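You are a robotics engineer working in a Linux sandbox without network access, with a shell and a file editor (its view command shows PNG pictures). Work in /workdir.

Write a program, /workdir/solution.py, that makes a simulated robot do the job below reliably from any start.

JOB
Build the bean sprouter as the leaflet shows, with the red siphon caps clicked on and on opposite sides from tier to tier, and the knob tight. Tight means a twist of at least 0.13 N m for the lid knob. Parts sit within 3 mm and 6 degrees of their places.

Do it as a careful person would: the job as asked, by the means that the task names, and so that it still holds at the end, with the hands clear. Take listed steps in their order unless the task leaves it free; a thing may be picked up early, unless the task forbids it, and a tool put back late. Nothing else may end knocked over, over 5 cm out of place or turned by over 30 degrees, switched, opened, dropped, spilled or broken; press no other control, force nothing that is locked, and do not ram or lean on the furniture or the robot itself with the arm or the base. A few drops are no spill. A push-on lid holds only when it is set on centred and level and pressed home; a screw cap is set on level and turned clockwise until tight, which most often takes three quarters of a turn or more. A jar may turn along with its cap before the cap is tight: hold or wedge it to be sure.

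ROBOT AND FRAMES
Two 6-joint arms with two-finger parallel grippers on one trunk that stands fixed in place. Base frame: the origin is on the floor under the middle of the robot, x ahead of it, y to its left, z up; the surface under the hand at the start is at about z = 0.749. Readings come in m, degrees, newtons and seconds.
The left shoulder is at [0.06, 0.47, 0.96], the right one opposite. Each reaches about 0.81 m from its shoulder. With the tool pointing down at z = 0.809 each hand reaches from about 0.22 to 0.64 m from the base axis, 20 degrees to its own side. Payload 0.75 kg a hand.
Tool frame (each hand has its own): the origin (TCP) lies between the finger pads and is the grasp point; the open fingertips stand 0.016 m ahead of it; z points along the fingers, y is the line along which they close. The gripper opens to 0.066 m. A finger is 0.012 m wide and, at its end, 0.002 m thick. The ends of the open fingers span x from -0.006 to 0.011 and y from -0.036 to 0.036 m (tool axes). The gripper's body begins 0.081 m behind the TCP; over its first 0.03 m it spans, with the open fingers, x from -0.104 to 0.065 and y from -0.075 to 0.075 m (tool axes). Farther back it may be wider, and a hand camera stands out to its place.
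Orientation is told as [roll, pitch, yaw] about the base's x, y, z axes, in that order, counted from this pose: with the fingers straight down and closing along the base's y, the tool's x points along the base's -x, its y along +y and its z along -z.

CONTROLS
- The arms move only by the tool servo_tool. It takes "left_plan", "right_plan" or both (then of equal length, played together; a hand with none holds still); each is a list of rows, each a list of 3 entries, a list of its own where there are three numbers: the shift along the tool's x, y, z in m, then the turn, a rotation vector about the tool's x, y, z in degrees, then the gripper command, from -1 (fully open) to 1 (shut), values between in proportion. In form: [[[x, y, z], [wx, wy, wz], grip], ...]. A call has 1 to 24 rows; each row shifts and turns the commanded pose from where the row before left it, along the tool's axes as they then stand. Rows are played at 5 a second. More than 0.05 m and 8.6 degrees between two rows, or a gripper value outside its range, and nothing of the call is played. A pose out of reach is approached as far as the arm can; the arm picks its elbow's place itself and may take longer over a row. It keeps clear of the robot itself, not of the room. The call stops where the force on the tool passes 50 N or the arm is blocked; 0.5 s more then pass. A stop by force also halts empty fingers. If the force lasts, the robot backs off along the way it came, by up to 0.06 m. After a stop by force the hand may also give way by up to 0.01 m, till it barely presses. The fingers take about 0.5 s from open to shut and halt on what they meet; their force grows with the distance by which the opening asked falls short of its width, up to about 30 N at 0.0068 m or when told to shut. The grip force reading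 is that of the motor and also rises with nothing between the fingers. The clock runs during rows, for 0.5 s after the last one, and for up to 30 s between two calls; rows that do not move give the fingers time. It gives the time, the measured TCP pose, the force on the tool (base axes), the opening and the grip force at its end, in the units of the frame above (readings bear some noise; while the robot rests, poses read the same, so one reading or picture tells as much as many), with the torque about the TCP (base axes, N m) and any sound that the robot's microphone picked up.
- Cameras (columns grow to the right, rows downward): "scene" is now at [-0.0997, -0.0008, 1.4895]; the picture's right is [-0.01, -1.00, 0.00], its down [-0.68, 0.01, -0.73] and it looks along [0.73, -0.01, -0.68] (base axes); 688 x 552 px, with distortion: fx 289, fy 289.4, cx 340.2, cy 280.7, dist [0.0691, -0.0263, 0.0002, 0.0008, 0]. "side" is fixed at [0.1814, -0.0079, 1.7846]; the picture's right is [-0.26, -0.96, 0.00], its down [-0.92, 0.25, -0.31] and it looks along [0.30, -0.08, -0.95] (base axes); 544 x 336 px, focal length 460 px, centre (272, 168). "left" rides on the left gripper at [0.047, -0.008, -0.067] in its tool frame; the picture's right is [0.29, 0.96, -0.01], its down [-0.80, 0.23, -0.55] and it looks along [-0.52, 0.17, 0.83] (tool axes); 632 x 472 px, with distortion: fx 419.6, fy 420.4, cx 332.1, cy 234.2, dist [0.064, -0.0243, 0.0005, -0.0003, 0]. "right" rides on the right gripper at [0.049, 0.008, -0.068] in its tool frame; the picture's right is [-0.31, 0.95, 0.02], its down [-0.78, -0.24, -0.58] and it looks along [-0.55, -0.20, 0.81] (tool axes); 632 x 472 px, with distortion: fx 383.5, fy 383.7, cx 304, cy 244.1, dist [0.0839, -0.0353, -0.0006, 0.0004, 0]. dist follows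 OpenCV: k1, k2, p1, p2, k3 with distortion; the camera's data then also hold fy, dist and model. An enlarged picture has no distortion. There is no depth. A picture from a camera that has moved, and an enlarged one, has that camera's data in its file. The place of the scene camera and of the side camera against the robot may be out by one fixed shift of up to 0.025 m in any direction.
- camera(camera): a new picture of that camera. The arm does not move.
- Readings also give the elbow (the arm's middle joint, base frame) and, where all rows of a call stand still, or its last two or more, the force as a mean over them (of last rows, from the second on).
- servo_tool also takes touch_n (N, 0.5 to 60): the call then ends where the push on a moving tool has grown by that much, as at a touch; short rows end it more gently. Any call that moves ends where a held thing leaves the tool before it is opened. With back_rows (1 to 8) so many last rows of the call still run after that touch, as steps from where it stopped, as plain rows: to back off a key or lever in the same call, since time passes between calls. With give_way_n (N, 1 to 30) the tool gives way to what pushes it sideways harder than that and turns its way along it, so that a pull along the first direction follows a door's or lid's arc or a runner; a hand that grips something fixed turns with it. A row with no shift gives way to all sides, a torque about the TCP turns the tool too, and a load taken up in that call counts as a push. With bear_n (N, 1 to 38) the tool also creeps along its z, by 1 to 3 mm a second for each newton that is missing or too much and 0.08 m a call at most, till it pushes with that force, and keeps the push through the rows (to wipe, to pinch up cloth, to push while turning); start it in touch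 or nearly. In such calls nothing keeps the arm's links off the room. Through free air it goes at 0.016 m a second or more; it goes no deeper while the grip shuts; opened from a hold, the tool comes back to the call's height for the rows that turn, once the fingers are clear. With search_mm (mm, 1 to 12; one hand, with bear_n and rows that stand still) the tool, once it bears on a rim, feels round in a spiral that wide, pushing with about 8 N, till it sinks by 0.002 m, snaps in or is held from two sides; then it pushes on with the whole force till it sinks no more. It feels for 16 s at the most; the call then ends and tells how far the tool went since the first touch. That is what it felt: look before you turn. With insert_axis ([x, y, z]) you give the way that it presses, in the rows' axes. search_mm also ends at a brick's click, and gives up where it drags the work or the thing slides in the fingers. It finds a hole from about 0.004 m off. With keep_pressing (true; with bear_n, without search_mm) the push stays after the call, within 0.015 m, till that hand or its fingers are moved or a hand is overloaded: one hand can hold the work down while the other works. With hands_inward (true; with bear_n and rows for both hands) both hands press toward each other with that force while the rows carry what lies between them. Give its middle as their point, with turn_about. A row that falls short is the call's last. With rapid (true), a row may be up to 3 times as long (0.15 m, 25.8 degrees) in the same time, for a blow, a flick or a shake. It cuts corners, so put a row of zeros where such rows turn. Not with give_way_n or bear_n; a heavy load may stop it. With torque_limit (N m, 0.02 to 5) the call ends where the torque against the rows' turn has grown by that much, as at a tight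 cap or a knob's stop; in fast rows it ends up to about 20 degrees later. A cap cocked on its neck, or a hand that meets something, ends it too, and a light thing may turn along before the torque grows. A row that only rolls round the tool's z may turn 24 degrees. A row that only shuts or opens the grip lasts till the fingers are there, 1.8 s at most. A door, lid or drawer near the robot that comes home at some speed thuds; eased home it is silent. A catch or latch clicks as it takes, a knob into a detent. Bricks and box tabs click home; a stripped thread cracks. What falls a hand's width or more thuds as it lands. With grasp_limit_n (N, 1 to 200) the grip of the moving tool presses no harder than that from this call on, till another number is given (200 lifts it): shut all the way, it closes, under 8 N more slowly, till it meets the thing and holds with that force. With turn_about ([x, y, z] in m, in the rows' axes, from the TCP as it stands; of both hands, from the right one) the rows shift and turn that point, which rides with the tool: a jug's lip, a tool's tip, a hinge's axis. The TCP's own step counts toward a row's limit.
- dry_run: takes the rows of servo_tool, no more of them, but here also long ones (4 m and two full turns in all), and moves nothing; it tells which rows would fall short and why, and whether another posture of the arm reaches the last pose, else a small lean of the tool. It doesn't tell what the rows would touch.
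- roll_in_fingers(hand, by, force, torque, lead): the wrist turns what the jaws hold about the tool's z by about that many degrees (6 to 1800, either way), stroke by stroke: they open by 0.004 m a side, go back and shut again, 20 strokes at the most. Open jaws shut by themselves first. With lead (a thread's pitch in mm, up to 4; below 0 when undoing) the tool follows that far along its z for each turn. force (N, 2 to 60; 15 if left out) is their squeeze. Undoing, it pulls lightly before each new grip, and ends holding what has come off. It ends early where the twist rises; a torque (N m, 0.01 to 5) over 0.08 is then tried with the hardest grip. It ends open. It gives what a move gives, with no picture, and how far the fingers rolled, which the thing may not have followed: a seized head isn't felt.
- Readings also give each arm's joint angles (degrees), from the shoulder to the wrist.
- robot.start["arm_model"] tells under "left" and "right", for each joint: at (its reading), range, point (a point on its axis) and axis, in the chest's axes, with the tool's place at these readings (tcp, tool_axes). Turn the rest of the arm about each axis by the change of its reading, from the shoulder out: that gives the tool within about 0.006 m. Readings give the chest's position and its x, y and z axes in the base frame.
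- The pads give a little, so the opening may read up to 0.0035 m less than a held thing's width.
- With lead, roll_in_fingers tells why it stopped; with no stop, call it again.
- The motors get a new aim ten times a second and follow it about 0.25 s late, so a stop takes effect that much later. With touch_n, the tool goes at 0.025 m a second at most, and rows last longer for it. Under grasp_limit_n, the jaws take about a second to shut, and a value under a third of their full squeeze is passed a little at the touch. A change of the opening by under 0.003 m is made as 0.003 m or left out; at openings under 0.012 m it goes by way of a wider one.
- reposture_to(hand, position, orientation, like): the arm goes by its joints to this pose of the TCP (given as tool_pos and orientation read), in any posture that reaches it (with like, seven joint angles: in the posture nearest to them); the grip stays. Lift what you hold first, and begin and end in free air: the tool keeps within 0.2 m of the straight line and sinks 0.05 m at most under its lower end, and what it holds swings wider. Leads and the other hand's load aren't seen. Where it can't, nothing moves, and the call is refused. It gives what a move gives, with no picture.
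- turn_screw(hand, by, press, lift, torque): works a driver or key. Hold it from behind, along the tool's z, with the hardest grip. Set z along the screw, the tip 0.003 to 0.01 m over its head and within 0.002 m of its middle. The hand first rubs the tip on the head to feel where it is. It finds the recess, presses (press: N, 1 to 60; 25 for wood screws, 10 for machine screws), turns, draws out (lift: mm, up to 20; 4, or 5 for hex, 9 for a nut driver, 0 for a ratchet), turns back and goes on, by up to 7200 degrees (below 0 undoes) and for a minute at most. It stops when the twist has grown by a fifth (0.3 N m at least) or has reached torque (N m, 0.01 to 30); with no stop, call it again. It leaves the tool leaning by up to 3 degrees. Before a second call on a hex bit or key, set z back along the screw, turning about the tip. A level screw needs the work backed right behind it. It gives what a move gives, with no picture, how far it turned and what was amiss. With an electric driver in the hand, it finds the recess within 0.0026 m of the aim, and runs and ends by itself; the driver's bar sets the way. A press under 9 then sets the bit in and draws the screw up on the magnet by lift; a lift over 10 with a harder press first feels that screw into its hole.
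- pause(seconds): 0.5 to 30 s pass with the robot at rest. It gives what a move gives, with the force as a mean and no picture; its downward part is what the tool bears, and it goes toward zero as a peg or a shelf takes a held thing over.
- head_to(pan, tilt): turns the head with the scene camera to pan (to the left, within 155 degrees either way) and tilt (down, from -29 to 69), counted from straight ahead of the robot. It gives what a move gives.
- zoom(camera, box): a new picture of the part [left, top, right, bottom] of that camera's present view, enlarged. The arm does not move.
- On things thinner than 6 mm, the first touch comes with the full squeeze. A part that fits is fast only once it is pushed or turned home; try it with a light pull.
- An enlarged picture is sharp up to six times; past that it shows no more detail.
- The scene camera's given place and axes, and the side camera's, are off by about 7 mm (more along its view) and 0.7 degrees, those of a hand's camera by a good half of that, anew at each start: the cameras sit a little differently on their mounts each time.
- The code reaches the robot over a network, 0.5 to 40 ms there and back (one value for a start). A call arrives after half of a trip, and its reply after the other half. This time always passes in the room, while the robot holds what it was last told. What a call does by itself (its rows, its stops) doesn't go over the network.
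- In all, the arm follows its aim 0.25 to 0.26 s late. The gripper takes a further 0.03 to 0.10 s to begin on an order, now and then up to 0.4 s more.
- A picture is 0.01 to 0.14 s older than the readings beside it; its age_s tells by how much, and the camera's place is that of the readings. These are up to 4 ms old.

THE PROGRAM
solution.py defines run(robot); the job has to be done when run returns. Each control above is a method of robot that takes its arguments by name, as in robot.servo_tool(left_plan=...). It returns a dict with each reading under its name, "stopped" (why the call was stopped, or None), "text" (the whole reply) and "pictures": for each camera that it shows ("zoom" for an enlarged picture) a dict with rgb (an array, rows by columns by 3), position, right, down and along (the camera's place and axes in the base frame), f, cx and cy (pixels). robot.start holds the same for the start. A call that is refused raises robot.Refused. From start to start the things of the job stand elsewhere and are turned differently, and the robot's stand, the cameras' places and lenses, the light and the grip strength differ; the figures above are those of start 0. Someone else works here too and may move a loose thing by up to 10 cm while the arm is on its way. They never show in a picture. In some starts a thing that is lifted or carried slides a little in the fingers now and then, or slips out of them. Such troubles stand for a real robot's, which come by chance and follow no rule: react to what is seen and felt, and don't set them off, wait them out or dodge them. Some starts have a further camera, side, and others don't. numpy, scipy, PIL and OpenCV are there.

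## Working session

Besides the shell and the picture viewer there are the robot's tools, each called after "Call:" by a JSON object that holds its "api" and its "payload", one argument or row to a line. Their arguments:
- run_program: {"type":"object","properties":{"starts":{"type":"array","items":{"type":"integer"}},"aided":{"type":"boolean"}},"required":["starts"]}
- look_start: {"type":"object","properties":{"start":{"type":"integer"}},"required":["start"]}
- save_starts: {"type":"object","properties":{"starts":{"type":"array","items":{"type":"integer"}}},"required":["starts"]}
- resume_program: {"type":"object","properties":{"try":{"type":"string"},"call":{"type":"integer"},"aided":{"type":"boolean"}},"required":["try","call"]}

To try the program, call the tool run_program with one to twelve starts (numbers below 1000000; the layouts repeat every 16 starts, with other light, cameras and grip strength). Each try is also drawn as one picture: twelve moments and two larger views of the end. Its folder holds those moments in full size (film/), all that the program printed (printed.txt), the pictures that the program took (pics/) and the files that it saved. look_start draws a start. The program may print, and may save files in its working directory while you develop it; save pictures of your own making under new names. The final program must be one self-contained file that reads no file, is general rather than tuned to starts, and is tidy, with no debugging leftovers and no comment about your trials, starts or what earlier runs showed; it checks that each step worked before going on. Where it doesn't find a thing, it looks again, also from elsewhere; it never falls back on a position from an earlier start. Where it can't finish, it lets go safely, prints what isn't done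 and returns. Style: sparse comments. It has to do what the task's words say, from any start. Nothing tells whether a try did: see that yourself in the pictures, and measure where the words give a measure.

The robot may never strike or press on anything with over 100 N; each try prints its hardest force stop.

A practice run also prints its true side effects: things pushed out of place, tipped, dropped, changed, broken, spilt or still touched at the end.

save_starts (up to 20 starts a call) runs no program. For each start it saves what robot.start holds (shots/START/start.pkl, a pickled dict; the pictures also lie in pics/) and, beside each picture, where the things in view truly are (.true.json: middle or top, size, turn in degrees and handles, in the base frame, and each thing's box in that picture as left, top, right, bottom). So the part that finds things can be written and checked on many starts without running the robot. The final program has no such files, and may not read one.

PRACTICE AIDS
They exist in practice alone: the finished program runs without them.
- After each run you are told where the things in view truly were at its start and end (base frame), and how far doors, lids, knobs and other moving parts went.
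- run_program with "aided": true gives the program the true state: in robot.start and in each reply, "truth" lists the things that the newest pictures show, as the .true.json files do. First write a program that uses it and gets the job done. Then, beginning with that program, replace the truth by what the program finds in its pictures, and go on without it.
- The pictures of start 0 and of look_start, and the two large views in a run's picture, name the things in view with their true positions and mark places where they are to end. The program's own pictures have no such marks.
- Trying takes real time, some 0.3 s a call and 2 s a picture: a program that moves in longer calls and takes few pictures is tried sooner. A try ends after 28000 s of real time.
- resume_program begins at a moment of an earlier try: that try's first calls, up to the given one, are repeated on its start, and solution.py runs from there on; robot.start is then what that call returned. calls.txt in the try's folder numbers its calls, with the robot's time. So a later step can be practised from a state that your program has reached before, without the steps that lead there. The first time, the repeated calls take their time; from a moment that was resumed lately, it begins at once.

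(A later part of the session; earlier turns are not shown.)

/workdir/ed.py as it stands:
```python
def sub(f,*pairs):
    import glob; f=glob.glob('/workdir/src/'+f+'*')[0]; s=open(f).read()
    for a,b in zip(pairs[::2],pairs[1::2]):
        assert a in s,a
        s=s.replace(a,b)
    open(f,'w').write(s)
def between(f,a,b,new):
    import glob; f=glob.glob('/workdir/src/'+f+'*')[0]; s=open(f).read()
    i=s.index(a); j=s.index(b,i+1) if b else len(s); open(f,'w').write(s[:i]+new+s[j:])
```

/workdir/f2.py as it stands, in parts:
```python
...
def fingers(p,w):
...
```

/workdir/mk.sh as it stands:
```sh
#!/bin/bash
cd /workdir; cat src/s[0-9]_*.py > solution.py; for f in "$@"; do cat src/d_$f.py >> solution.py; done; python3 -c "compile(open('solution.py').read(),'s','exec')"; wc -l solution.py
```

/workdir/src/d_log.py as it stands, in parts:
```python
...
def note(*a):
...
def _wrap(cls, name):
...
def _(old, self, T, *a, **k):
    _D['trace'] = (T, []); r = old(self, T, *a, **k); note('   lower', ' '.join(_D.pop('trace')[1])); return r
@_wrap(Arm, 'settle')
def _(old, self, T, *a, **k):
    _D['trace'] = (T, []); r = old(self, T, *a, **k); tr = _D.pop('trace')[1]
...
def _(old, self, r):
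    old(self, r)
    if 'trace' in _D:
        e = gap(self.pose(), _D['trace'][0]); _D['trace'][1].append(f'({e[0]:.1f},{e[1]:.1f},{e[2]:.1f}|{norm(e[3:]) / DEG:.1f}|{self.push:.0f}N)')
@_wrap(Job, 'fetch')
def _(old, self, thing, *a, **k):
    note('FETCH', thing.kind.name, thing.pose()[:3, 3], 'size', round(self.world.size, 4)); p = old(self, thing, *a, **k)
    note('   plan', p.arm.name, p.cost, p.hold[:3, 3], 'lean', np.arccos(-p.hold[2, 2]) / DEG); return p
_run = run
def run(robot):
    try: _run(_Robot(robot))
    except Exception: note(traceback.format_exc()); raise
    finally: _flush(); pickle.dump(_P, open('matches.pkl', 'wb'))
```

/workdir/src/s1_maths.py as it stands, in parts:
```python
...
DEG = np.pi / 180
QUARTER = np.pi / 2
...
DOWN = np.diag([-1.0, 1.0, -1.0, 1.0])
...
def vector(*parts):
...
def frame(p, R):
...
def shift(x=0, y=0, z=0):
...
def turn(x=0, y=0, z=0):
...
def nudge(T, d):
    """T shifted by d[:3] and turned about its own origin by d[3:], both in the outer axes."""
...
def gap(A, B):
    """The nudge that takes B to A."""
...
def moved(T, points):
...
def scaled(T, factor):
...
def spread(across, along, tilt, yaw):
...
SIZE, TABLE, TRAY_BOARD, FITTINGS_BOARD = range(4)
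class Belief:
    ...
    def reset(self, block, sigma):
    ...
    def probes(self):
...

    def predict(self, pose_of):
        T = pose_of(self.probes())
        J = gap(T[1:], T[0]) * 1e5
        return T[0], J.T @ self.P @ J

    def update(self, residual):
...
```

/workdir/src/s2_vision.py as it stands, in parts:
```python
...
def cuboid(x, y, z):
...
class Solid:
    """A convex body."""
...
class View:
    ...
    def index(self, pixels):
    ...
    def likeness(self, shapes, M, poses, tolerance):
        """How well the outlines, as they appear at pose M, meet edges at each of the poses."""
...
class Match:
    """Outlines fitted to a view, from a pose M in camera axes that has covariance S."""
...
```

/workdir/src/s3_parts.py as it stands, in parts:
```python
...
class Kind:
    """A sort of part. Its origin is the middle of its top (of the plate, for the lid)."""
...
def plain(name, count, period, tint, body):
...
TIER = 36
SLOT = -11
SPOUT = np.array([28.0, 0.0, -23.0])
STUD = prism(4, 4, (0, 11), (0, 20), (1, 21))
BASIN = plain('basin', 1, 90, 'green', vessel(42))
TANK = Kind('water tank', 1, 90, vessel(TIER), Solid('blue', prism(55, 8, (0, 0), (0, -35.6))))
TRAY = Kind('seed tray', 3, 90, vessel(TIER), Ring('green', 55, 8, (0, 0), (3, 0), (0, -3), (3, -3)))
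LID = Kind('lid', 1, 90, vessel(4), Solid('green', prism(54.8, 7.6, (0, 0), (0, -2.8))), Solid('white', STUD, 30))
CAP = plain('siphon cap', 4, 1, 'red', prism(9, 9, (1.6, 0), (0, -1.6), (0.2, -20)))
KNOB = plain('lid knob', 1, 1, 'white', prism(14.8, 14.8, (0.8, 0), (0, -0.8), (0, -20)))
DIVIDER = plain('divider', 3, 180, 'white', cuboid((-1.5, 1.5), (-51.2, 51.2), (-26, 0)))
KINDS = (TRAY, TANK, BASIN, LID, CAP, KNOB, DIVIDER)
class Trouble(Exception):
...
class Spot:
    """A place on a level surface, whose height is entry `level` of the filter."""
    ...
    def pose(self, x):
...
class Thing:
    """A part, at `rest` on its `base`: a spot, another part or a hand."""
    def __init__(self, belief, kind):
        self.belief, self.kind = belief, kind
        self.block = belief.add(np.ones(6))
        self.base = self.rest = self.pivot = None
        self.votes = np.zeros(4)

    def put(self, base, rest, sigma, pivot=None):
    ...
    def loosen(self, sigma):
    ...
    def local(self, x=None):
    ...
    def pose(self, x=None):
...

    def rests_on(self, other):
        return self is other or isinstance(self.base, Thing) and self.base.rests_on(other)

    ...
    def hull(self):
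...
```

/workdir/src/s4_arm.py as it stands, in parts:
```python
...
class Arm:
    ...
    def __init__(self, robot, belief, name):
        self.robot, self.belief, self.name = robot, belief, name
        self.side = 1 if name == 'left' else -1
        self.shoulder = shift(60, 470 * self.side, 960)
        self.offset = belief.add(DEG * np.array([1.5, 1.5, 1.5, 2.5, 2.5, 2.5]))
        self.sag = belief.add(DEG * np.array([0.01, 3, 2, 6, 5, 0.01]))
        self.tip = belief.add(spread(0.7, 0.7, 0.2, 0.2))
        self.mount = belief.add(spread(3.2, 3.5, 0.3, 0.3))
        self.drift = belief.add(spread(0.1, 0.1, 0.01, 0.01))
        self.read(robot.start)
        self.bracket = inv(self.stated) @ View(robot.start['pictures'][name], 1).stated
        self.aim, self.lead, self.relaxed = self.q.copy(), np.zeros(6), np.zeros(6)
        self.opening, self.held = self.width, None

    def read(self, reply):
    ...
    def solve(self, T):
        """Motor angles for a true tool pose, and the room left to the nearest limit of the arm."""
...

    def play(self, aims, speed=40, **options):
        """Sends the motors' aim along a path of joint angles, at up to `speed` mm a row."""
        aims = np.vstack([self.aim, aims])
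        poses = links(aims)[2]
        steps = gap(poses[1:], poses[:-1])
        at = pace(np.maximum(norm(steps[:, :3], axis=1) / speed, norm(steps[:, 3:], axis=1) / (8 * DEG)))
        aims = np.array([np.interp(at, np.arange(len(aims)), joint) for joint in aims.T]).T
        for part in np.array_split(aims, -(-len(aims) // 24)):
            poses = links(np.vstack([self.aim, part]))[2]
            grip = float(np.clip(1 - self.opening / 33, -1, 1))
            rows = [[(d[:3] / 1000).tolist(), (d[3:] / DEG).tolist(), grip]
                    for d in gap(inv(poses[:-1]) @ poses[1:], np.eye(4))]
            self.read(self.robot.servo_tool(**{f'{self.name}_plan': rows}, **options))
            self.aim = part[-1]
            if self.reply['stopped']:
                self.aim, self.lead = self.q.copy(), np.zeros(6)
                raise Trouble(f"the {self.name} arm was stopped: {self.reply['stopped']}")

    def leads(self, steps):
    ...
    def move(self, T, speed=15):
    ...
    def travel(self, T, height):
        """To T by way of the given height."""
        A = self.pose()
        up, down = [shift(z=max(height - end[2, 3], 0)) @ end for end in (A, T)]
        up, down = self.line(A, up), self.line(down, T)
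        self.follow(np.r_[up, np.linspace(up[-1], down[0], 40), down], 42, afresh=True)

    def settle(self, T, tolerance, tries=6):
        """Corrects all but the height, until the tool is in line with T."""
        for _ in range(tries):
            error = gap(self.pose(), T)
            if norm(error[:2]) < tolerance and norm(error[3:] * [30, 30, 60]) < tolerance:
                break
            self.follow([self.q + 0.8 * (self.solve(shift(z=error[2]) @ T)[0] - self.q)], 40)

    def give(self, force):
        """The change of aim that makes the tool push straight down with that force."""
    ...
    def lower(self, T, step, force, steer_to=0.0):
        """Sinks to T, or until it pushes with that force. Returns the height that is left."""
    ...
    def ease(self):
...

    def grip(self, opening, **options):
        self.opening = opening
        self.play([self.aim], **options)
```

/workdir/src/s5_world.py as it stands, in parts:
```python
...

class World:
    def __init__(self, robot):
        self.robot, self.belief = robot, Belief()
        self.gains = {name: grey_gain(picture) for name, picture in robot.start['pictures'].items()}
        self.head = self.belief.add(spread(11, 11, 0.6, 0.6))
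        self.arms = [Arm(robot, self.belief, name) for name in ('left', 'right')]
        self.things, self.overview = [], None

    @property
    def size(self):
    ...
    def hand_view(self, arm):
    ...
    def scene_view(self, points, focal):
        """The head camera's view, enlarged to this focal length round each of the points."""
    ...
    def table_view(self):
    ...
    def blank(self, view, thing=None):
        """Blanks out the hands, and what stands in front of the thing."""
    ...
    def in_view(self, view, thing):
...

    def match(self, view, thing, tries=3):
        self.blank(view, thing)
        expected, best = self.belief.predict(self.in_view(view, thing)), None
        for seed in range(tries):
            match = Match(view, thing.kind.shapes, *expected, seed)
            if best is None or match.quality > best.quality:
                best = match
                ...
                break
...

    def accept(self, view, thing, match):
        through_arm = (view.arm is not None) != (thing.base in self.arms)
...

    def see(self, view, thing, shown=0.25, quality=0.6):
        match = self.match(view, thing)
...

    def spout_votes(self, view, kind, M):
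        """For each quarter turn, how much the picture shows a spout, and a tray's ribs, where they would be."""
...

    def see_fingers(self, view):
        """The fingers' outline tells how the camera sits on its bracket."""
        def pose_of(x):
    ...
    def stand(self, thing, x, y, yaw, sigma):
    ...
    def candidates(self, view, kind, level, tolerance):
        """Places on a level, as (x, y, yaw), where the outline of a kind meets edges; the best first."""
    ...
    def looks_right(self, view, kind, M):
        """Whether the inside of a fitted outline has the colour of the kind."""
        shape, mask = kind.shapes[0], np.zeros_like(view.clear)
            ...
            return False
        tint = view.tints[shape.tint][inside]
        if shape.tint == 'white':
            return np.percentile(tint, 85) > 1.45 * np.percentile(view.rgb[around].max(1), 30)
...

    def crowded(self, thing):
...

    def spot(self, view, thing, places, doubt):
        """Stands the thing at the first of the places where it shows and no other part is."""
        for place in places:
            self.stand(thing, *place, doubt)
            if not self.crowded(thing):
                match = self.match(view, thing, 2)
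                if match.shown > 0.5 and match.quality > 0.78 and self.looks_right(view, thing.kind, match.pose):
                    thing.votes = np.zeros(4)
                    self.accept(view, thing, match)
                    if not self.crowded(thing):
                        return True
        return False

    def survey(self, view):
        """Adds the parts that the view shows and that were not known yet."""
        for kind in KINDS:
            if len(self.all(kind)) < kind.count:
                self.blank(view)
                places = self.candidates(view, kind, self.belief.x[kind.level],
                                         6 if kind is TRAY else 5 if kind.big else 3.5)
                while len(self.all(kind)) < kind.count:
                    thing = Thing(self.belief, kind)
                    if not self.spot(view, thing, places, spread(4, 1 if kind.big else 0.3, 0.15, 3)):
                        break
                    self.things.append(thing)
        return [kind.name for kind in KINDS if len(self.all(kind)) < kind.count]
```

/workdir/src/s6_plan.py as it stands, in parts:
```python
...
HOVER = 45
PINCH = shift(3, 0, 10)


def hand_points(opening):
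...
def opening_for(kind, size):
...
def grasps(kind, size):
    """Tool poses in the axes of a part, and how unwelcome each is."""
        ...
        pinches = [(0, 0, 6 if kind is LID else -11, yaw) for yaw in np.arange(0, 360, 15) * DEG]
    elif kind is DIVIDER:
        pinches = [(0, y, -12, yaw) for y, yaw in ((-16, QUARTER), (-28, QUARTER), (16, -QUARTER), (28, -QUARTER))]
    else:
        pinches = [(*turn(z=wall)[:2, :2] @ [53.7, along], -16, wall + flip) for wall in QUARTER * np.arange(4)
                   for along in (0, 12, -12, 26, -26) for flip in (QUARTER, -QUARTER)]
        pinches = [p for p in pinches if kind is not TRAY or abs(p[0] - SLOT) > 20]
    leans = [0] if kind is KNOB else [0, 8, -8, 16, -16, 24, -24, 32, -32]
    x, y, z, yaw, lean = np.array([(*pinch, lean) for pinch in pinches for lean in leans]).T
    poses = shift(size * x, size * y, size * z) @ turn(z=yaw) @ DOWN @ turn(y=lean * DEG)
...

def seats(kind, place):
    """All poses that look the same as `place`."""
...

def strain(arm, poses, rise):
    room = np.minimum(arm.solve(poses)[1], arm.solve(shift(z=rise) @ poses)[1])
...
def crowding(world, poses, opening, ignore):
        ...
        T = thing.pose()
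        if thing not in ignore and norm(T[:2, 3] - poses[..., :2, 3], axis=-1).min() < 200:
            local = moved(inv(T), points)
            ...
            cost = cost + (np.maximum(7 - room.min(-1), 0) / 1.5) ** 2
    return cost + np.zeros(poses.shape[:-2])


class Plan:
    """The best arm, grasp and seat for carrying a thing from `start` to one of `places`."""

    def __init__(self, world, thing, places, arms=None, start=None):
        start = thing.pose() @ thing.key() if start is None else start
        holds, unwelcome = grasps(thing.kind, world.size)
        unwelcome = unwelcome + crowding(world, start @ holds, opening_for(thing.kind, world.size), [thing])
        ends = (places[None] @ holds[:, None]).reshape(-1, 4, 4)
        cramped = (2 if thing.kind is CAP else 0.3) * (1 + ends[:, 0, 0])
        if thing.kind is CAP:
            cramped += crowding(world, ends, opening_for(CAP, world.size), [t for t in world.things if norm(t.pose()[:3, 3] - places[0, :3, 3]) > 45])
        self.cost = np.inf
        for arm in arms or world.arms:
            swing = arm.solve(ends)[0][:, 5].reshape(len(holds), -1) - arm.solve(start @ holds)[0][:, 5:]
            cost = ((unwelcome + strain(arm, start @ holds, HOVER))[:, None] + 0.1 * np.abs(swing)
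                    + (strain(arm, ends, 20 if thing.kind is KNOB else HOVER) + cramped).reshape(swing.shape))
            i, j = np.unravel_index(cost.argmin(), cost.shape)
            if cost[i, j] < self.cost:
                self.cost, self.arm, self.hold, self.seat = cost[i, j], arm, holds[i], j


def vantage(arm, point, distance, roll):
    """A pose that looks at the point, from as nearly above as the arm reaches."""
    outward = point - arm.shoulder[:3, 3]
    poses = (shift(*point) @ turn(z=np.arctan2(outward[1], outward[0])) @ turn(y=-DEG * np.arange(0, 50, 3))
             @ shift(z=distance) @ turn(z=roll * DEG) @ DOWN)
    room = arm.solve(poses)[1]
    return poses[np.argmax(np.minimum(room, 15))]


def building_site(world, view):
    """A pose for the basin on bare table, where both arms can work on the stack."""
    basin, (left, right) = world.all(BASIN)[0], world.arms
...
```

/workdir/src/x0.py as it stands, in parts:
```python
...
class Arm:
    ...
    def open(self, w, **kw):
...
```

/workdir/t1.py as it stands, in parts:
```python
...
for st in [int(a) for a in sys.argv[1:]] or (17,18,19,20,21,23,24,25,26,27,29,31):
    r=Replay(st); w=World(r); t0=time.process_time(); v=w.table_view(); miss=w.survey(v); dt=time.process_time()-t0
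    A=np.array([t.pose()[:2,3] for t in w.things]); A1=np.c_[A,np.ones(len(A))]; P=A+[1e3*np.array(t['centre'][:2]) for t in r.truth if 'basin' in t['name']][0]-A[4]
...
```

View /workdir/pics/m.png

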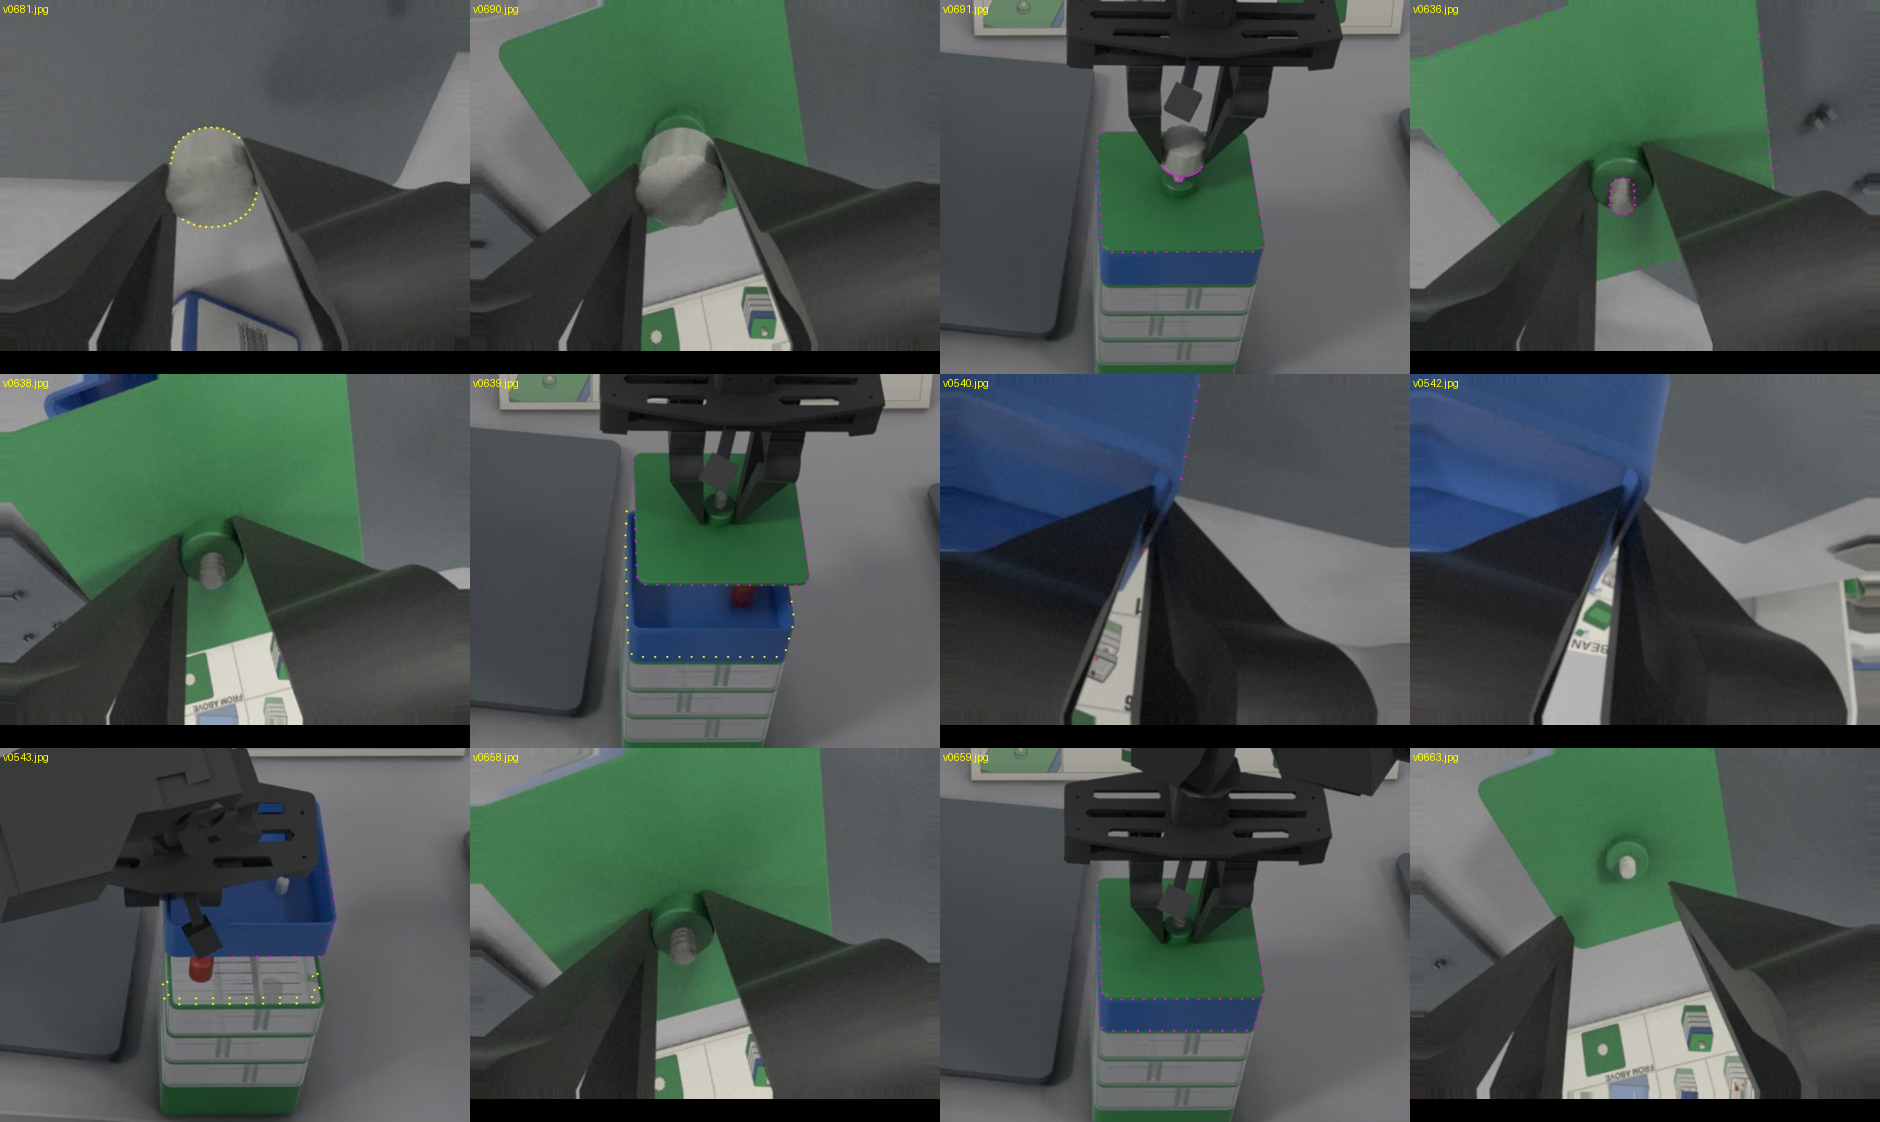

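```bash
cd /workdir && cat > /tmp/e.py <<'E'
exec(open('ed.py').read())
sub('s1',"""    def predict(self, pose_of):
        T = pose_of(self.probes())
        J = gap(T[1:], T[0]) * 1e5
        return T[0], J.T @ self.P @ J
""","""    def predict(self, pose_of, block=slice(0), sigma=0):
        \"\"\"A pose and its covariance, as if the block were looser by sigma.\"\"\"
        T = pose_of(self.probes())
        J = gap(T[1:], T[0]) * 1e5
        return T[0], J.T @ self.P @ J + J[block].T * np.square(sigma) @ J[block]
""")
sub('s3',"DIVIDER = plain('divider', 3, 180, 'white', cuboid((-1.5, 1.5), (-51.2, 51.2), (-26, 0)))",
"DIVIDER = Kind('divider', 3, 180, PLATE, Solid('white', PLATE), Solid('white', PLATE[1::2]))")
sub('s3',"BASIN = plain(","PLATE = cuboid((-1.5, 1.5), (-51.2, 51.2), (-26, 0))\nBASIN = plain(")
sub('s3',"    def rests_on(self, other):","    def root(self):\n        return self.base.root() if isinstance(self.base, Thing) else self\n\n    def rests_on(self, other):")
sub('s3',"self.votes = np.zeros(4)","self.votes, self.misses = np.zeros(4), 0")
sub('s4',"self.opening, self.held = self.width, None","self.opening, self.held, self.heard, self.adrift = self.width, None, '', False")
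sub('s4',"""            self.aim = part[-1]
            if self.reply['stopped']:
                self.aim, self.lead = self.q.copy(), np.zeros(6)
""","""            self.aim = part[-1]
            self.heard += str(self.reply.get('heard') or '')
            if self.reply['stopped']:
                self.aim, self.lead, self.adrift = self.q.copy(), np.zeros(6), True
""")
sub('s4',"42, afresh=True)\n","""42, afresh=True)
        self.belief.reset(self.drift, spread(0.6, 0.6, 0.15, 0.15))
        if self.adrift:
            self.aim, self.adrift = self.q + self.lead - self.DROOP, False
""")
sub('s4',"def settle(self, T, tolerance, tries=6)","def settle(self, T, tolerance, tries=4)")
between('s4',"    def grip(self, opening","","""    def grip(self, opening):
        self.opening = opening
        self.play([self.aim])
""")
sub('s4',"def play(self, aims, speed=40, **options):","def play(self, aims, speed=40):","rows}, **options))","rows}))")
sub('s5',"class World:\n","""SHOVES = np.outer([1, 4, 12], spread(2.5, 0.1, 0.02, 1.7))
SLIPS = np.outer([1, 3.5], [2, 0.3, 2, 1 * DEG, 4 * DEG, 1.5 * DEG])


class World:
""","self.things, self.overview = [], None","self.things, self.ghosts, self.overview = [], [], None\n        self.missing = [Thing(self.belief, kind) for kind in KINDS for _ in range(kind.count)]")
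between('s5',"    def match(self","    def accept(","""    def match(self, view, thing, *looser):
        self.blank(view, thing)
        expected, best = self.belief.predict(self.in_view(view, thing), *looser), None
        for seed in range(3):
            match = Match(view, thing.kind.shapes, *expected, seed)
            if best is None or match.quality > best.quality:
                best = match
            if best.quality > 0.85:
                break
        return best

""")
between('s5',"    def see(self","    def spout_votes(","""    def see(self, view, thing, shown=0.25, quality=0.55, doubts=(), loose=None):
        \"\"\"Measures a thing. If it is not as expected, what it stands on may have moved by one of `doubts`.\"\"\"
        match, loose = self.match(view, thing), loose or thing.root()
        for sigma in doubts:
            if match.quality < 0.8 and match.shown >= shown:
                wider = self.match(view, thing, loose.block, sigma)
                if wider.shown > max(0.7 * match.shown, shown) and wider.quality > max(match.quality, quality) + 0.12:
                    loose.loosen(sigma)
                    match = wider
        found = match.shown >= shown and match.quality >= quality and match.surprise < 8
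        if found:
            if match.surprise > 4 and len(doubts):
                loose.loosen(doubts[0])
            self.accept(view, thing, match)
        return found

""")
between('s5',"    def spot(self","","""    def spot(self, view, thing, places, doubt):
        \"\"\"Stands the thing at the first of the places where it shows and no other part is.\"\"\"
        for place in places:
            self.stand(thing, *place, doubt)
            if self.crowded(thing) or any(kind is thing.kind and norm(at - place[:2]) < 20 for kind, at in self.ghosts):
                continue
            match = self.match(view, thing)
            if (match.shown > 0.5 and match.quality > (0.62 if thing.kind is DIVIDER else 0.78)
                    and self.looks_right(view, thing.kind, match.pose)):
                thing.votes, thing.misses = np.zeros(4), 0
                self.accept(view, thing, match)
                if not self.crowded(thing):
                    return True
        return False

    def lose(self, thing):
        self.things.remove(thing)
        self.missing.append(thing)

    def survey(self, view, tidy=False):
        \"\"\"Looks for the missing parts. While all is tidy, each stands on its own board.\"\"\"
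        for kind in KINDS:
            wanted = [thing for thing in self.missing if thing.kind is kind]
            if wanted:
                self.blank(view)
                places = self.candidates(view, kind, self.belief.x[kind.level], 6 if kind is TRAY else 5 if kind.big else 3.5)
                doubt = spread(4, 1 if kind.big else 0.3, 0.15, 3) if tidy else spread(9, 12, 3 if kind.big else 0.5, 3)
                for thing in wanted:
                    if self.spot(view, thing, places, doubt):
                        self.missing.remove(thing)
                        self.things.append(thing)
""")
sub('s5',"        tint = view.tints[shape.tint][inside]\n","""        if kind is DIVIDER:
            here, *along = view.likeness(kind.shapes, M, M @ shift(y=[0, -50, 50]), 1.5)
            if max(along) > 0.85 * here:
                return False
        tint = view.tints[shape.tint][inside]
""")
sub('s5',"has the colour of the kind.","has the colour of the kind, and a divider has two ends.")
between('s6',"def seats(","def strain(","")
between('s6',"class Plan:","def vantage(",'''class Plan:
    """The best arm and grasp for carrying a thing to `place`, and the spin about the vertical it arrives with."""

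    def __init__(self, world, thing, place):
        kind, start = thing.kind, thing.pose() @ thing.key()
        opening = opening_for(kind, world.size)
        spins = turn(z=np.arange(0, 2 * np.pi - 0.01, max(kind.period, 15 * DEG)))
        if thing.base in world.arms:
            arms, holds, unwelcome = [thing.base], inv(thing.local() @ thing.key())[None], 0
        else:
            arms, (holds, unwelcome) = world.arms, grasps(kind, world.size)
            unwelcome = unwelcome + crowding(world, start @ holds, opening, thing)
        ends = (place @ spins @ holds[:, None]).reshape(-1, 4, 4)
        _, first, same = np.unique(ends.round(2), axis=0, return_index=True, return_inverse=True)
        ends, same = ends[first], same.reshape(len(holds), -1)
        awkward = 0.3 * (1 + ends[:, 0, 0])
        if kind is CAP:
            awkward += crowding(world, ends, opening + 3, thing)
        self.thing, self.cost = thing, np.inf
        for arm in arms:
            cost = (strain(arm, ends, 20 if kind is KNOB else HOVER) + awkward)[same]
            cost += 0.1 * np.abs(arm.solve(ends)[0][same, 5] - arm.solve(start @ holds)[0][:, 5:])
            if thing.base is not arm:
                cost += (unwelcome + strain(arm, start @ holds, HOVER))[:, None]
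            if kind in (TRAY, TANK):
                cost[:, 1:] += [200, 300, 200]
            i, j = np.unravel_index(cost.argmin(), cost.shape)
            if cost[i, j] < self.cost:
                self.cost, self.arm, self.hold, self.spin = cost[i, j], arm, holds[i], spins[j]


''')
sub('s6',"if thing not in ignore and","if thing is not ignore and")
sub('s6',"leans = [0] if kind is KNOB else [0, 8, -8, 16, -16, 24, -24, 32, -32]\n    x, y, z, yaw, lean = np.array([(*pinch, lean) for pinch in pinches for lean in leans]).T",
"x, y, z, yaw, lean = np.array([(*pinch, lean) for pinch in pinches for lean in range(-40, 41, 8)]).T")
sub('s6',"    return cost + np.zeros(poses.shape[:-2])","""    middles = np.array([thing.pose()[:2, 3] for thing in world.things])
    overhang = np.maximum(points[..., 0] - middles[:, 0].max(), middles[:, 1].min() - points[..., 1]).max(-1)
    return cost + (np.maximum(overhang - 80, 0) / 40) ** 2""")
E
python /tmp/e.py && cat > src/s7_job.py <<'E'


# ---------------------------------------------------------------- the job

ORDER = (BASIN, *3 * (TRAY, DIVIDER, CAP), TANK, CAP, LID, KNOB)
RESTS = {TRAY: shift(z=TIER), TANK: shift(z=TIER), LID: shift(z=3), KNOB: shift(z=31),
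         DIVIDER: shift(SLOT, 0, -8), CAP: shift(SPOUT[0], 0, -14)}
ENTRY = {TRAY: 6, TANK: 6, LID: 7, KNOB: 10, DIVIDER: 34, CAP: 11}
PECKS = ((0, 0), (0, 0), (1.3, 1.3), (-1.3, -1.3), (1.3, -1.3), (-1.3, 1.3))
ROLL = DEG * np.eye(6)[5]
TIGHT = 0.26


class Job:
    def __init__(self, robot):
        self.world = World(robot)
        self.belief = self.world.belief
        self.fitted, self.tight = [], False
        self.site = self.origin = None

    @property
    def top(self):
        return [thing for thing in self.fitted if thing.kind.big][-1]

    def loose(self, kind):
        return [thing for thing in self.world.all(kind) if thing not in self.fitted]

    def travel(self, arm, T):
        top = max([830] + [thing.hull()[:, 2].max() for thing in self.world.things if thing.base not in self.world.arms])
        arm.travel(T, top + 90)

    def park(self, arm):
        home = shift(270, 520 * arm.side, 1050) @ DOWN
        if norm(gap(arm.pose(), home)[:3]) > 80:
            self.travel(arm, home)

    def engage(self, arm, T):
        for other in self.world.arms:
            if other is not arm:
                self.park(other)
        self.travel(arm, T)

    def views(self, arm, thing):
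        yield self.world.hand_view(arm)
        yield self.world.scene_view([thing.pose()[:3, 3]], 1600)

    def calibrate(self, arm):
        world = self.world
        own = [thing for thing in world.things if arm.side * (thing.pose()[1, 3] + 80) > 0 and thing.kind is not BASIN]
        groups = [[thing] for thing in own if thing.kind.big] + [[t for t in own if t.kind is k] for k in (CAP, DIVIDER)]
        targets = [np.mean([thing.pose()[:3, 3] for thing in group], 0) for group in groups + [world.all(BASIN)] if group]
        for k, target in enumerate(targets):
            self.engage(arm, vantage(arm, target, (150, 100, 120)[k % 3], (0, 70, -70, 20, -50)[k % 5]))
            view = world.hand_view(arm)
            if k in (0, len(targets) - 1):
                world.see_fingers(view)
            for thing in sorted(world.things, key=lambda thing: norm(thing.pose()[:3, 3] - target))[:7]:
                world.see(view, thing, 0.4 if thing.kind.big else 0.8, 0.8)

    def search(self):
        """Goes over the table with the hands' cameras while any part is missing."""
        for arm in self.world.arms[::-1]:
            for x, y in ((340, 60), (540, 100), (540, 380), (340, 400)):
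                if self.world.missing and not arm.held:
                    self.engage(arm, vantage(arm, vector(x, arm.side * y - 60, 780), 210, 0))
                    arm.grip(66)
                    self.world.survey(self.world.hand_view(arm))

    def take_stock(self):
        """After a mishap: clears the view and checks where everything is."""
        world = self.world
        for arm in world.arms:
            if arm.held:
                arm.grip(0)
                if arm.width < 0.5:
                    world.lose(arm.held)
                    arm.held = None
            self.park(arm)
        view = world.table_view()
        while self.fitted and not world.see(view, self.top, 0.2, 0.6, SHOVES[:len(self.fitted)]):
            del self.fitted[self.fitted.index(self.top):]
        for thing in world.things.copy():
            if thing in self.fitted or thing.base in world.arms:
                continue
            if thing.misses > 1:
                world.ghosts.append((thing.kind, thing.pose()[:2, 3]))
            hidden = world.match(view, thing).shown < 0.4 and not thing.misses
            if thing.misses > 1 or not (hidden or world.see(view, thing, 0.4, 0.65, SHOVES[:1], thing)):
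                world.lose(thing)
        for thing in world.things.copy():
            if any(thing.rests_on(other) for other in world.missing):
                world.lose(thing)
        world.survey(view)
        self.search()

    def confirm(self, arm, thing):
        thing.loosen(spread(0.7, 0.3, 0.15, 0.7))
        if not self.world.see(self.world.hand_view(arm), thing, 0.06, 0.55, SHOVES[:1], thing):
            thing.misses += 1
            raise Trouble(f'the {thing.kind.name} is not where it was')

    def fetch(self, plan):
        world, arm, thing, kind = self.world, plan.arm, plan.thing, plan.thing.kind
        side, hold = thing.votes.argmax(), thing.key() @ plan.hold

        def target(height=0):
            return shift(z=height) @ thing.pose() @ hold
        arm.opening = 66
        self.engage(arm, target(HOVER + 10))
        self.confirm(arm, thing)
        arm.opening = opening_for(kind, world.size)
        arm.lower(target(24), 12, 9)
        self.confirm(arm, thing)
        thing.misses = 0
        arm.settle(target(), 1.2)
        if arm.lower(target(), 7, 9) > 4:
            raise Trouble(f'the fingers did not get round the {kind.name}')
        arm.grip(0)
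        if not (0.6 < arm.width < 5 if kind in (BASIN, TRAY, TANK, DIVIDER) else 12 < arm.width):
            arm.grip(opening_for(kind, world.size))
            raise Trouble(f'the fingers missed the {kind.name}')
        self.origin = thing.base, thing.rest @ turn(z=QUARTER * side)
        off = gap(inv(arm.pose()) @ target() @ PINCH, PINCH) * [1, 0, 1, 0, 1, kind is LID]
        thing.put(arm, scaled(nudge(PINCH, off) @ inv(plan.hold @ PINCH), 1 / world.size), GRIP_DOUBT, PINCH)
        thing.votes, arm.held = np.roll(thing.votes, -side), thing
        arm.move(shift(z=50) @ arm.pose())
        world.see(world.hand_view(arm), thing, 0.05, 0.55, SLIPS)

    def sight(self, arm, base):
        """Measures the held part against what it goes on."""
        world, thing = self.world, arm.held
        base.root().loosen(spread(0.4, 0.01, 0.01, 0.3))
        thing.loosen(0.2 * SLIPS[0])
        seen = np.any([(world.see(view, base, 0.08, 0.5, SHOVES[:2]), world.see(view, thing, 0.05, 0.55, SLIPS))
                       for view in self.views(arm, base)], 0)
        if arm.width < 0.5 or not seen.all():
            raise Trouble(f'the {thing.kind.name} is not seen over the {base.kind.name}')

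    def release(self, arm, base, rest, sigma):
        arm.ease()
        thing, arm.held = arm.held, None
        thing.put(base, rest, sigma)
        arm.grip(opening_for(thing.kind, self.world.size) + 3)
        arm.move(shift(z=70) @ arm.pose())

    def set_down(self, arm, base, rest):
        T = base.pose(self.belief.x) @ scaled(rest, self.world.size) @ inv(arm.held.local())
        self.engage(arm, shift(z=HOVER) @ T)
        arm.lower(shift(z=9) @ T, 12, 8)
        arm.lower(shift(z=-25) @ T, 3, 6, 28)
        self.release(arm, base, rest, spread(2, 0.1, 0.05, 2))

    def insert(self, arm, base, rest):
        """Lowers the held part into its seat; where it catches, lifts it and tries a little aside."""
        thing, kind = arm.held, arm.held.kind
        entry = ENTRY[kind] * self.world.size

        def target(height=0, aside=(0, 0)):
            return base.pose() @ shift(*aside, height) @ scaled(rest, self.world.size) @ inv(thing.local())
        self.engage(arm, target(entry + 35))
        self.sight(arm, base)
        for aside in PECKS[:2 if kind.big else None]:
            if arm.pose()[2, 3] < target(entry + 5)[2, 3]:
                arm.ease()
                arm.move(target(entry + 12))
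            arm.lower(target(entry + 7), 10, 8)
            arm.settle(target(), 1.2)
            self.sight(arm, base)
            arm.lower(target(entry + 2.5, aside), 2.5, 8)
            arm.settle(target(0, aside), 0.7)
            left = arm.lower(target(-6, aside), 2.5, 7, 6 + min(entry - 3, 20)) - 6
            if left < (3.5 if kind.big else 6):
                return
        if not kind.big:
            arm.ease()
            raise Trouble(f'the {kind.name} does not go in')

    def press(self, arm, force, depth):
        """Pushes harder step by step, until it snaps."""
        floor = arm.pose()[2, 3] - depth
        for _ in range(20):
            if 'snap' in arm.heard or arm.push > force or arm.pose()[2, 3] < floor:
                break
            arm.play([arm.aim + arm.give(3.5)])

    def tamp(self, arm, cap):
        """Presses a cap home with the tips of the shut fingers."""
        T = frame(cap.pose()[:3, 3], arm.pose()[:3, :3]) @ shift(-3.8, 0, -15)
        arm.grip(0)
        arm.lower(shift(z=7) @ T, 10, 8)
        arm.settle(T, 1)
        arm.lower(shift(z=-6) @ T, 2.5, 7, 9)
        self.press(arm, 42, 6)
        arm.ease()
        arm.move(shift(z=60) @ arm.pose())

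    def inspect(self, arm, thing):
        """Checks that a part which was let go sits in its place."""
        world, kind, seen = self.world, thing.kind, False
        thing.root().loosen(SHOVES[0] * (1 if kind in (CAP, KNOB) else 0.4))
        for view in self.views(arm, thing):
            if not kind.big:
                world.see(view, thing.base, doubts=SHOVES[:2])
            seen |= world.see(view, thing, 0.15, 0.55, np.outer([1, 4], spread(2, 3, 2.5, 2.5)), thing)
        corners = moved(thing.local(), kind.body) - moved(scaled(thing.rest, world.size), kind.body)
        if not seen or corners[:, 2].max() > (4 if kind.big else 7) or norm(corners.mean(0)[:2]) > 3.5:
            raise Trouble(f'the {kind.name} does not sit in its place')

    def choose_tier(self):
        """The next tray or the tank, and its rest: the choice that leaves the easiest carries."""
        world, kind = self.world, ORDER[len(self.fitted)]
        tiers = self.loose(TRAY) + self.loose(TANK)
        rests = RESTS[kind] @ turn(z=QUARTER * np.arange(4))
        firsts = range(4) if self.top.kind is BASIN else [2]
        cost = {(thing, k): Plan(world, thing, shift(z=TIER) @ self.top.pose() @ rests[k]).cost
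                for thing in tiers for k in {*firsts, 0}}
        orders = [(*trays, *self.loose(TANK)) for trays in itertools.permutations(self.loose(TRAY))]
        orders = [order for order in orders if order[0] in self.due(kind)]
        order, first = min(itertools.product(orders, firsts),
                           key=lambda c: sum(cost[thing, (c[1] + 2 * k) % 4] for k, thing in enumerate(c[0])))
        return [order[0]], rests[first]

    def due(self, kind):
        """The parts that may come next; one that is in hand or on the stack goes first."""
        things = self.loose(kind)
        if not things:
            raise Trouble(f'no {kind.name} was found')
        return [thing for thing in things if not isinstance(thing.base, Spot)] or things

    def fit_next(self):
        world, kind = self.world, ORDER[len(self.fitted)]
        for arm in world.arms:
            if arm.held and arm.held.kind is not kind:
                self.set_down(arm, *self.origin)
        things = self.due(kind)
        if kind is BASIN:
            base, rest = self.site, shift(z=BASIN.height)
        else:
            base, rest = self.top, RESTS[kind]
        if kind in (TRAY, TANK):
            things, rest = self.choose_tier()
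        place = base.pose(self.belief.x) @ scaled(rest, world.size)
        plan = min((Plan(world, thing, place) for thing in things), key=lambda plan: plan.cost)
        arm, thing = plan.arm, plan.thing
        if plan.cost > 1000:
            if arm.held:
                self.set_down(arm, *self.origin)
            raise Trouble(f'the {kind.name} cannot be brought to its place')
        if not arm.held:
            self.fetch(plan)
        if kind is BASIN:
            self.set_down(arm, base, rest @ plan.spin)
        else:
            arm.heard = ''
            self.insert(arm, base, rest @ plan.spin)
            if kind is CAP:
                self.press(arm, 36, 5)
            self.release(arm, base, rest @ plan.spin, spread(0.6, 1 if kind.big else 3, 0.7, 0.7))
        self.inspect(arm, thing)
        if kind is CAP and 'snap' not in arm.heard:
            self.tamp(arm, thing)
        if kind in (TRAY, TANK) and (plan.spin @ thing.key())[0, 0] < 0.5:
            raise Trouble(f'the {kind.name} still has to be turned')
        self.fitted.append(thing)

    def take_knob(self, arm, T):
        """Grips the knob afresh with the wrist wound back, and bears on it lightly."""
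        arm.grip(opening_for(KNOB, self.world.size) + 4)
        T = T @ turn(z=-150 * DEG - arm.solve(T)[0][5])
        arm.play([arm.aim + ROLL * (-150 - arm.q[5] / DEG)])
        if arm.pose()[2, 3] < T[2, 3] - 3:
            arm.move(shift(z=10) @ T)
        arm.lower(shift(z=22) @ T, 12, 9)
        arm.settle(T, 1)
        arm.lower(shift(z=1) @ T, 7, 9)
        arm.settle(T, 1)
        arm.grip(0)
        arm.relaxed = arm.aim - arm.q
        if arm.width < 22:
            raise Trouble('the fingers missed the lid knob')

    def tighten(self):
        """Runs the knob down, then twists it while pressing the stack on the table so that it cannot turn along."""
        world, lid, knob = self.world, self.top, self.fitted[-1]

        def target():
            return shift(*knob.pose()[:3, 3]) @ DOWN
        arm = max(world.arms, key=lambda arm: arm.solve(target())[1])
        above = shift(z=50) @ target()
        self.engage(arm, above @ turn(z=-150 * DEG - arm.solve(above)[0][5]))
        twists, twist, held_back = [], 0, 0
        try:
            for _ in range(8):
                lid.root().loosen(SHOVES[0])
                knob.loosen(spread(0.2, 1, 0.2, 0.2))
                view = world.hand_view(arm)
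                world.see(view, lid, 0.15, doubts=SHOVES)
                world.see(view, knob)
                self.take_knob(arm, target())
                while arm.q[5] < 145 * DEG and held_back < 80:
                    snug = twist > 0.07
                    held_back += snug
                    force = np.clip(0.6 * ((16 if snug else 6) - arm.push), -3, 4)
                    arm.play([arm.aim + arm.give(force) + ROLL * (0 if twist > TIGHT else 0.7 if snug else 16)])
                    before, twist = twist, arm.twist - np.percentile(twists or [0.04], 40)
                    if not snug:
                        twists.append(arm.twist)
                    if min(before, twist) > TIGHT:
                        self.tight = True
                        return
                arm.ease()
            raise Trouble('the knob does not get tight')
        finally:
            arm.ease()
            arm.grip(opening_for(KNOB, world.size) + 10)
            arm.move(shift(z=70) @ arm.pose())

    def prepare(self):
        world = self.world
        for arm in world.arms:
            self.park(arm)
        view = world.table_view()
        world.survey(view, tidy=True)
        for arm in world.arms:
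            self.calibrate(arm)
        self.search()
        self.due(BASIN)
        self.site = Spot(TABLE, *building_site(world, view)[:2])

    def build(self):
        for _ in range(12):
            try:
                if self.site is None:
                    self.prepare()
                else:
                    self.take_stock()
                while len(self.fitted) < len(ORDER):
                    self.fit_next()
                if not self.tight:
                    self.tighten()
                return
            except (Trouble, self.world.robot.Refused) as trouble:
                print(f'Setback: {trouble}')

    def withdraw(self):
        for arm in self.world.arms:
            if arm.held:
                self.set_down(arm, *self.origin)
            self.park(arm)


def run(robot):
    job = Job(robot)
    job.build()
    job.withdraw()
    undone = [f'fit the {kind.name}' for kind in ORDER[len(job.fitted):]] + ['tighten the knob'] * (not job.tight)
    print('Not done: ' + ', '.join(undone) if undone else 'The sprouter is built.')
E
python - <<'E'
exec(open('/workdir/ed.py').read())
sub('s6',"PINCH = shift(3, 0, 10)\n","PINCH = shift(3, 0, 10)\nGRIP_DOUBT = np.array([1, 0.4, 1.3, 1.2 * DEG, 1.2 * DEG, 0.7 * DEG])\n")
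s=open('/workdir/src/d_log.py').read()
i=s.index("@_wrap(Job, 'fetch')"); j=s.index("_run = run")
s=s[:i]+'''@_wrap(Job, 'fetch')
def _(old, self, p):
    t = p.thing
    note('FETCH', t.kind.name, t.pose()[:3, 3], 'size', f'{self.world.size:.4f}', p.arm.name, 'cost', p.cost, p.hold[:3, 3], 'lean', np.arccos(-p.hold[2, 2]) / DEG, 'votes', t.votes)
    old(self, p); note('  width', p.arm.width)
@_wrap(Job, 'insert')
def _(old, self, arm, base, rest):
    try: old(self, arm, base, rest)
    finally: arm.held and note('PLACED', arm.held.kind.name, gap(arm.held.pose(), base.pose() @ scaled(rest, self.world.size)) / spread(1, 1, 1, 1), 'slip', self.belief.x[arm.held.block] / spread(1, 1, 1, 1))
@_wrap(Job, 'inspect')
def _(old, self, arm, thing):
    try: old(self, arm, thing)
    finally: note('AFTER', thing.kind.name, self.belief.x[thing.block] / spread(1, 1, 1, 1), thing.votes if thing.votes.any() else '')
@_wrap(Job, 'press')
def _(old, self, arm, *a):
    _D['trace'] = (arm.pose(), [])
    try: return old(self, arm, *a)
    finally: note('   press', ' '.join(_D.pop('trace')[1]))
@_wrap(Job, 'tighten')
def _(old, self):
    _D['twist'] = []
    try: return old(self)
    finally: note('TWIST', ' '.join(_D.pop('twist')))
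@_wrap(World, 'survey')
def _(old, self, view, *a, **k):
    m = list(self.missing); old(self, view, *a, **k)
    note('SURVEY', f'v{view.n}', 'found', len(m) - len(self.missing), [(t.kind.name, t.pose()[:3, 3].round()) for t in m if t in self.things] if len(m) < 8 else '', 'missing', [t.kind.name for t in self.missing])
_print = print
def print(*a, **k):
    if 'file' not in k: note('PRINT', *a)
    _print(*a, **k)
'''+s[j:]
s=s.replace("    if 'trace' in _D:\n        e = gap","    if 'twist' in _D and 'trace' not in _D: _D['twist'].append(f'{self.q[5] / DEG:.0f}/{self.push:.0f}N/{self.twist:.2f}' + ('o' if self.opening else ''))\n    if 'trace' in _D:\n        e = gap")
s=s.replace("_D['trace'] = (T, []); r = old(self, T, *a, **k); note('   lower', ' '.join(_D.pop('trace')[1])); return r","_D['trace'] = (T, [])\n    try: return old(self, T, *a, **k)\n    finally: note('   lower', ' '.join(_D.pop('trace')[1]))")
open('/workdir/src/d_log.py','w').write(s)
E
sed -i 's/miss=w.survey(v)/w.survey(v,True); miss=[t.kind.name for t in w.missing]/' t1.py; python t1.py; ./mk.sh log
```

```text
17 7s [] s 0.962 0.936 pos 1.4 yaw 0.6 [1.   1.   1.   1.   1.   0.99 1.   1.   1.   1.   0.92 0.98 0.97 0.98] [1.92 2.51 1.64 1.14]
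18 7s [] s 1.002 1.009 pos 1.3 yaw 0.6 [1.   1.   1.   1.   0.88 1.   1.   1.   1.   1.   0.96 0.97 0.98 0.95] [1.88 1.92 1.08 0.88]
19 7s [] s 0.947 0.954 pos 1.0 yaw 0.6 [0.99 1.   1.   1.   0.98 1.   1.   1.   1.   1.   1.   0.96 0.94 0.99] [1.92 1.17 2.08 0.93]
20 7s [] s 1.072 1.054 pos 2.5 yaw 0.6 [1.   1.   1.   0.88 0.99 1.   1.   1.   1.   1.   1.   0.98 0.98 0.97] [1.16 2.39 0.9  1.01]
21 7s [] s 1.066 1.063 pos 1.7 yaw 0.6 [1.   1.   1.   1.   1.   0.97 1.   1.   1.   1.   0.93 0.95 0.94 0.96] [1.95 2.57 1.06 0.91]
23 8s [] s 0.94 0.945 pos 2.1 yaw 0.6 [1.   1.   0.99 1.   0.91 1.   1.   1.   1.   1.   1.   0.99 0.97 0.96] [0.73 1.14 2.   1.04]
24 7s [] s 1.064 1.036 pos 2.1 yaw 90.0 [1.   1.   1.   0.99 0.92 1.   1.   1.   1.   1.   1.   0.98 0.97 0.97] [0.35 1.16 0.41 0.95]
25 7s [] s 0.998 0.963 pos 1.4 yaw 0.5 [1.   1.   1.   1.   1.   1.   1.   1.   1.   1.   1.   0.97 0.95 0.93] [2.59 2.89 0.99 1.22]
26 7s [] s 0.974 0.945 pos 0.7 yaw 0.7 [1.   1.   1.   1.   1.   1.   1.   1.   1.   1.   1.   0.96 0.97 0.96] [1.23 1.29 2.3  0.98]
27 7s [] s 1.009 1.009 pos 0.8 yaw 1.1 [1.   1.   0.99 0.93 1.   1.   1.   1.   1.   1.   0.99 0.97 0.98 0.97] [2.2  0.12 1.97 1.14]
29 8s [] s 0.972 0.954 pos 0.9 yaw 0.5 [1.   1.   1.   1.   1.   1.   1.   1.   1.   1.   0.94 0.97 0.96 0.96] [1.49 1.73 0.73 0.98]
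31 7s [] s 0.959 0.927 pos 0.8 yaw 0.7 [1.   1.   1.   0.89 0.98 1.   1.   1.   1.   1.   0.98 0.98 0.97 0.96] [1.62 2.46 0.5  0.62]
1412 solution.py
```

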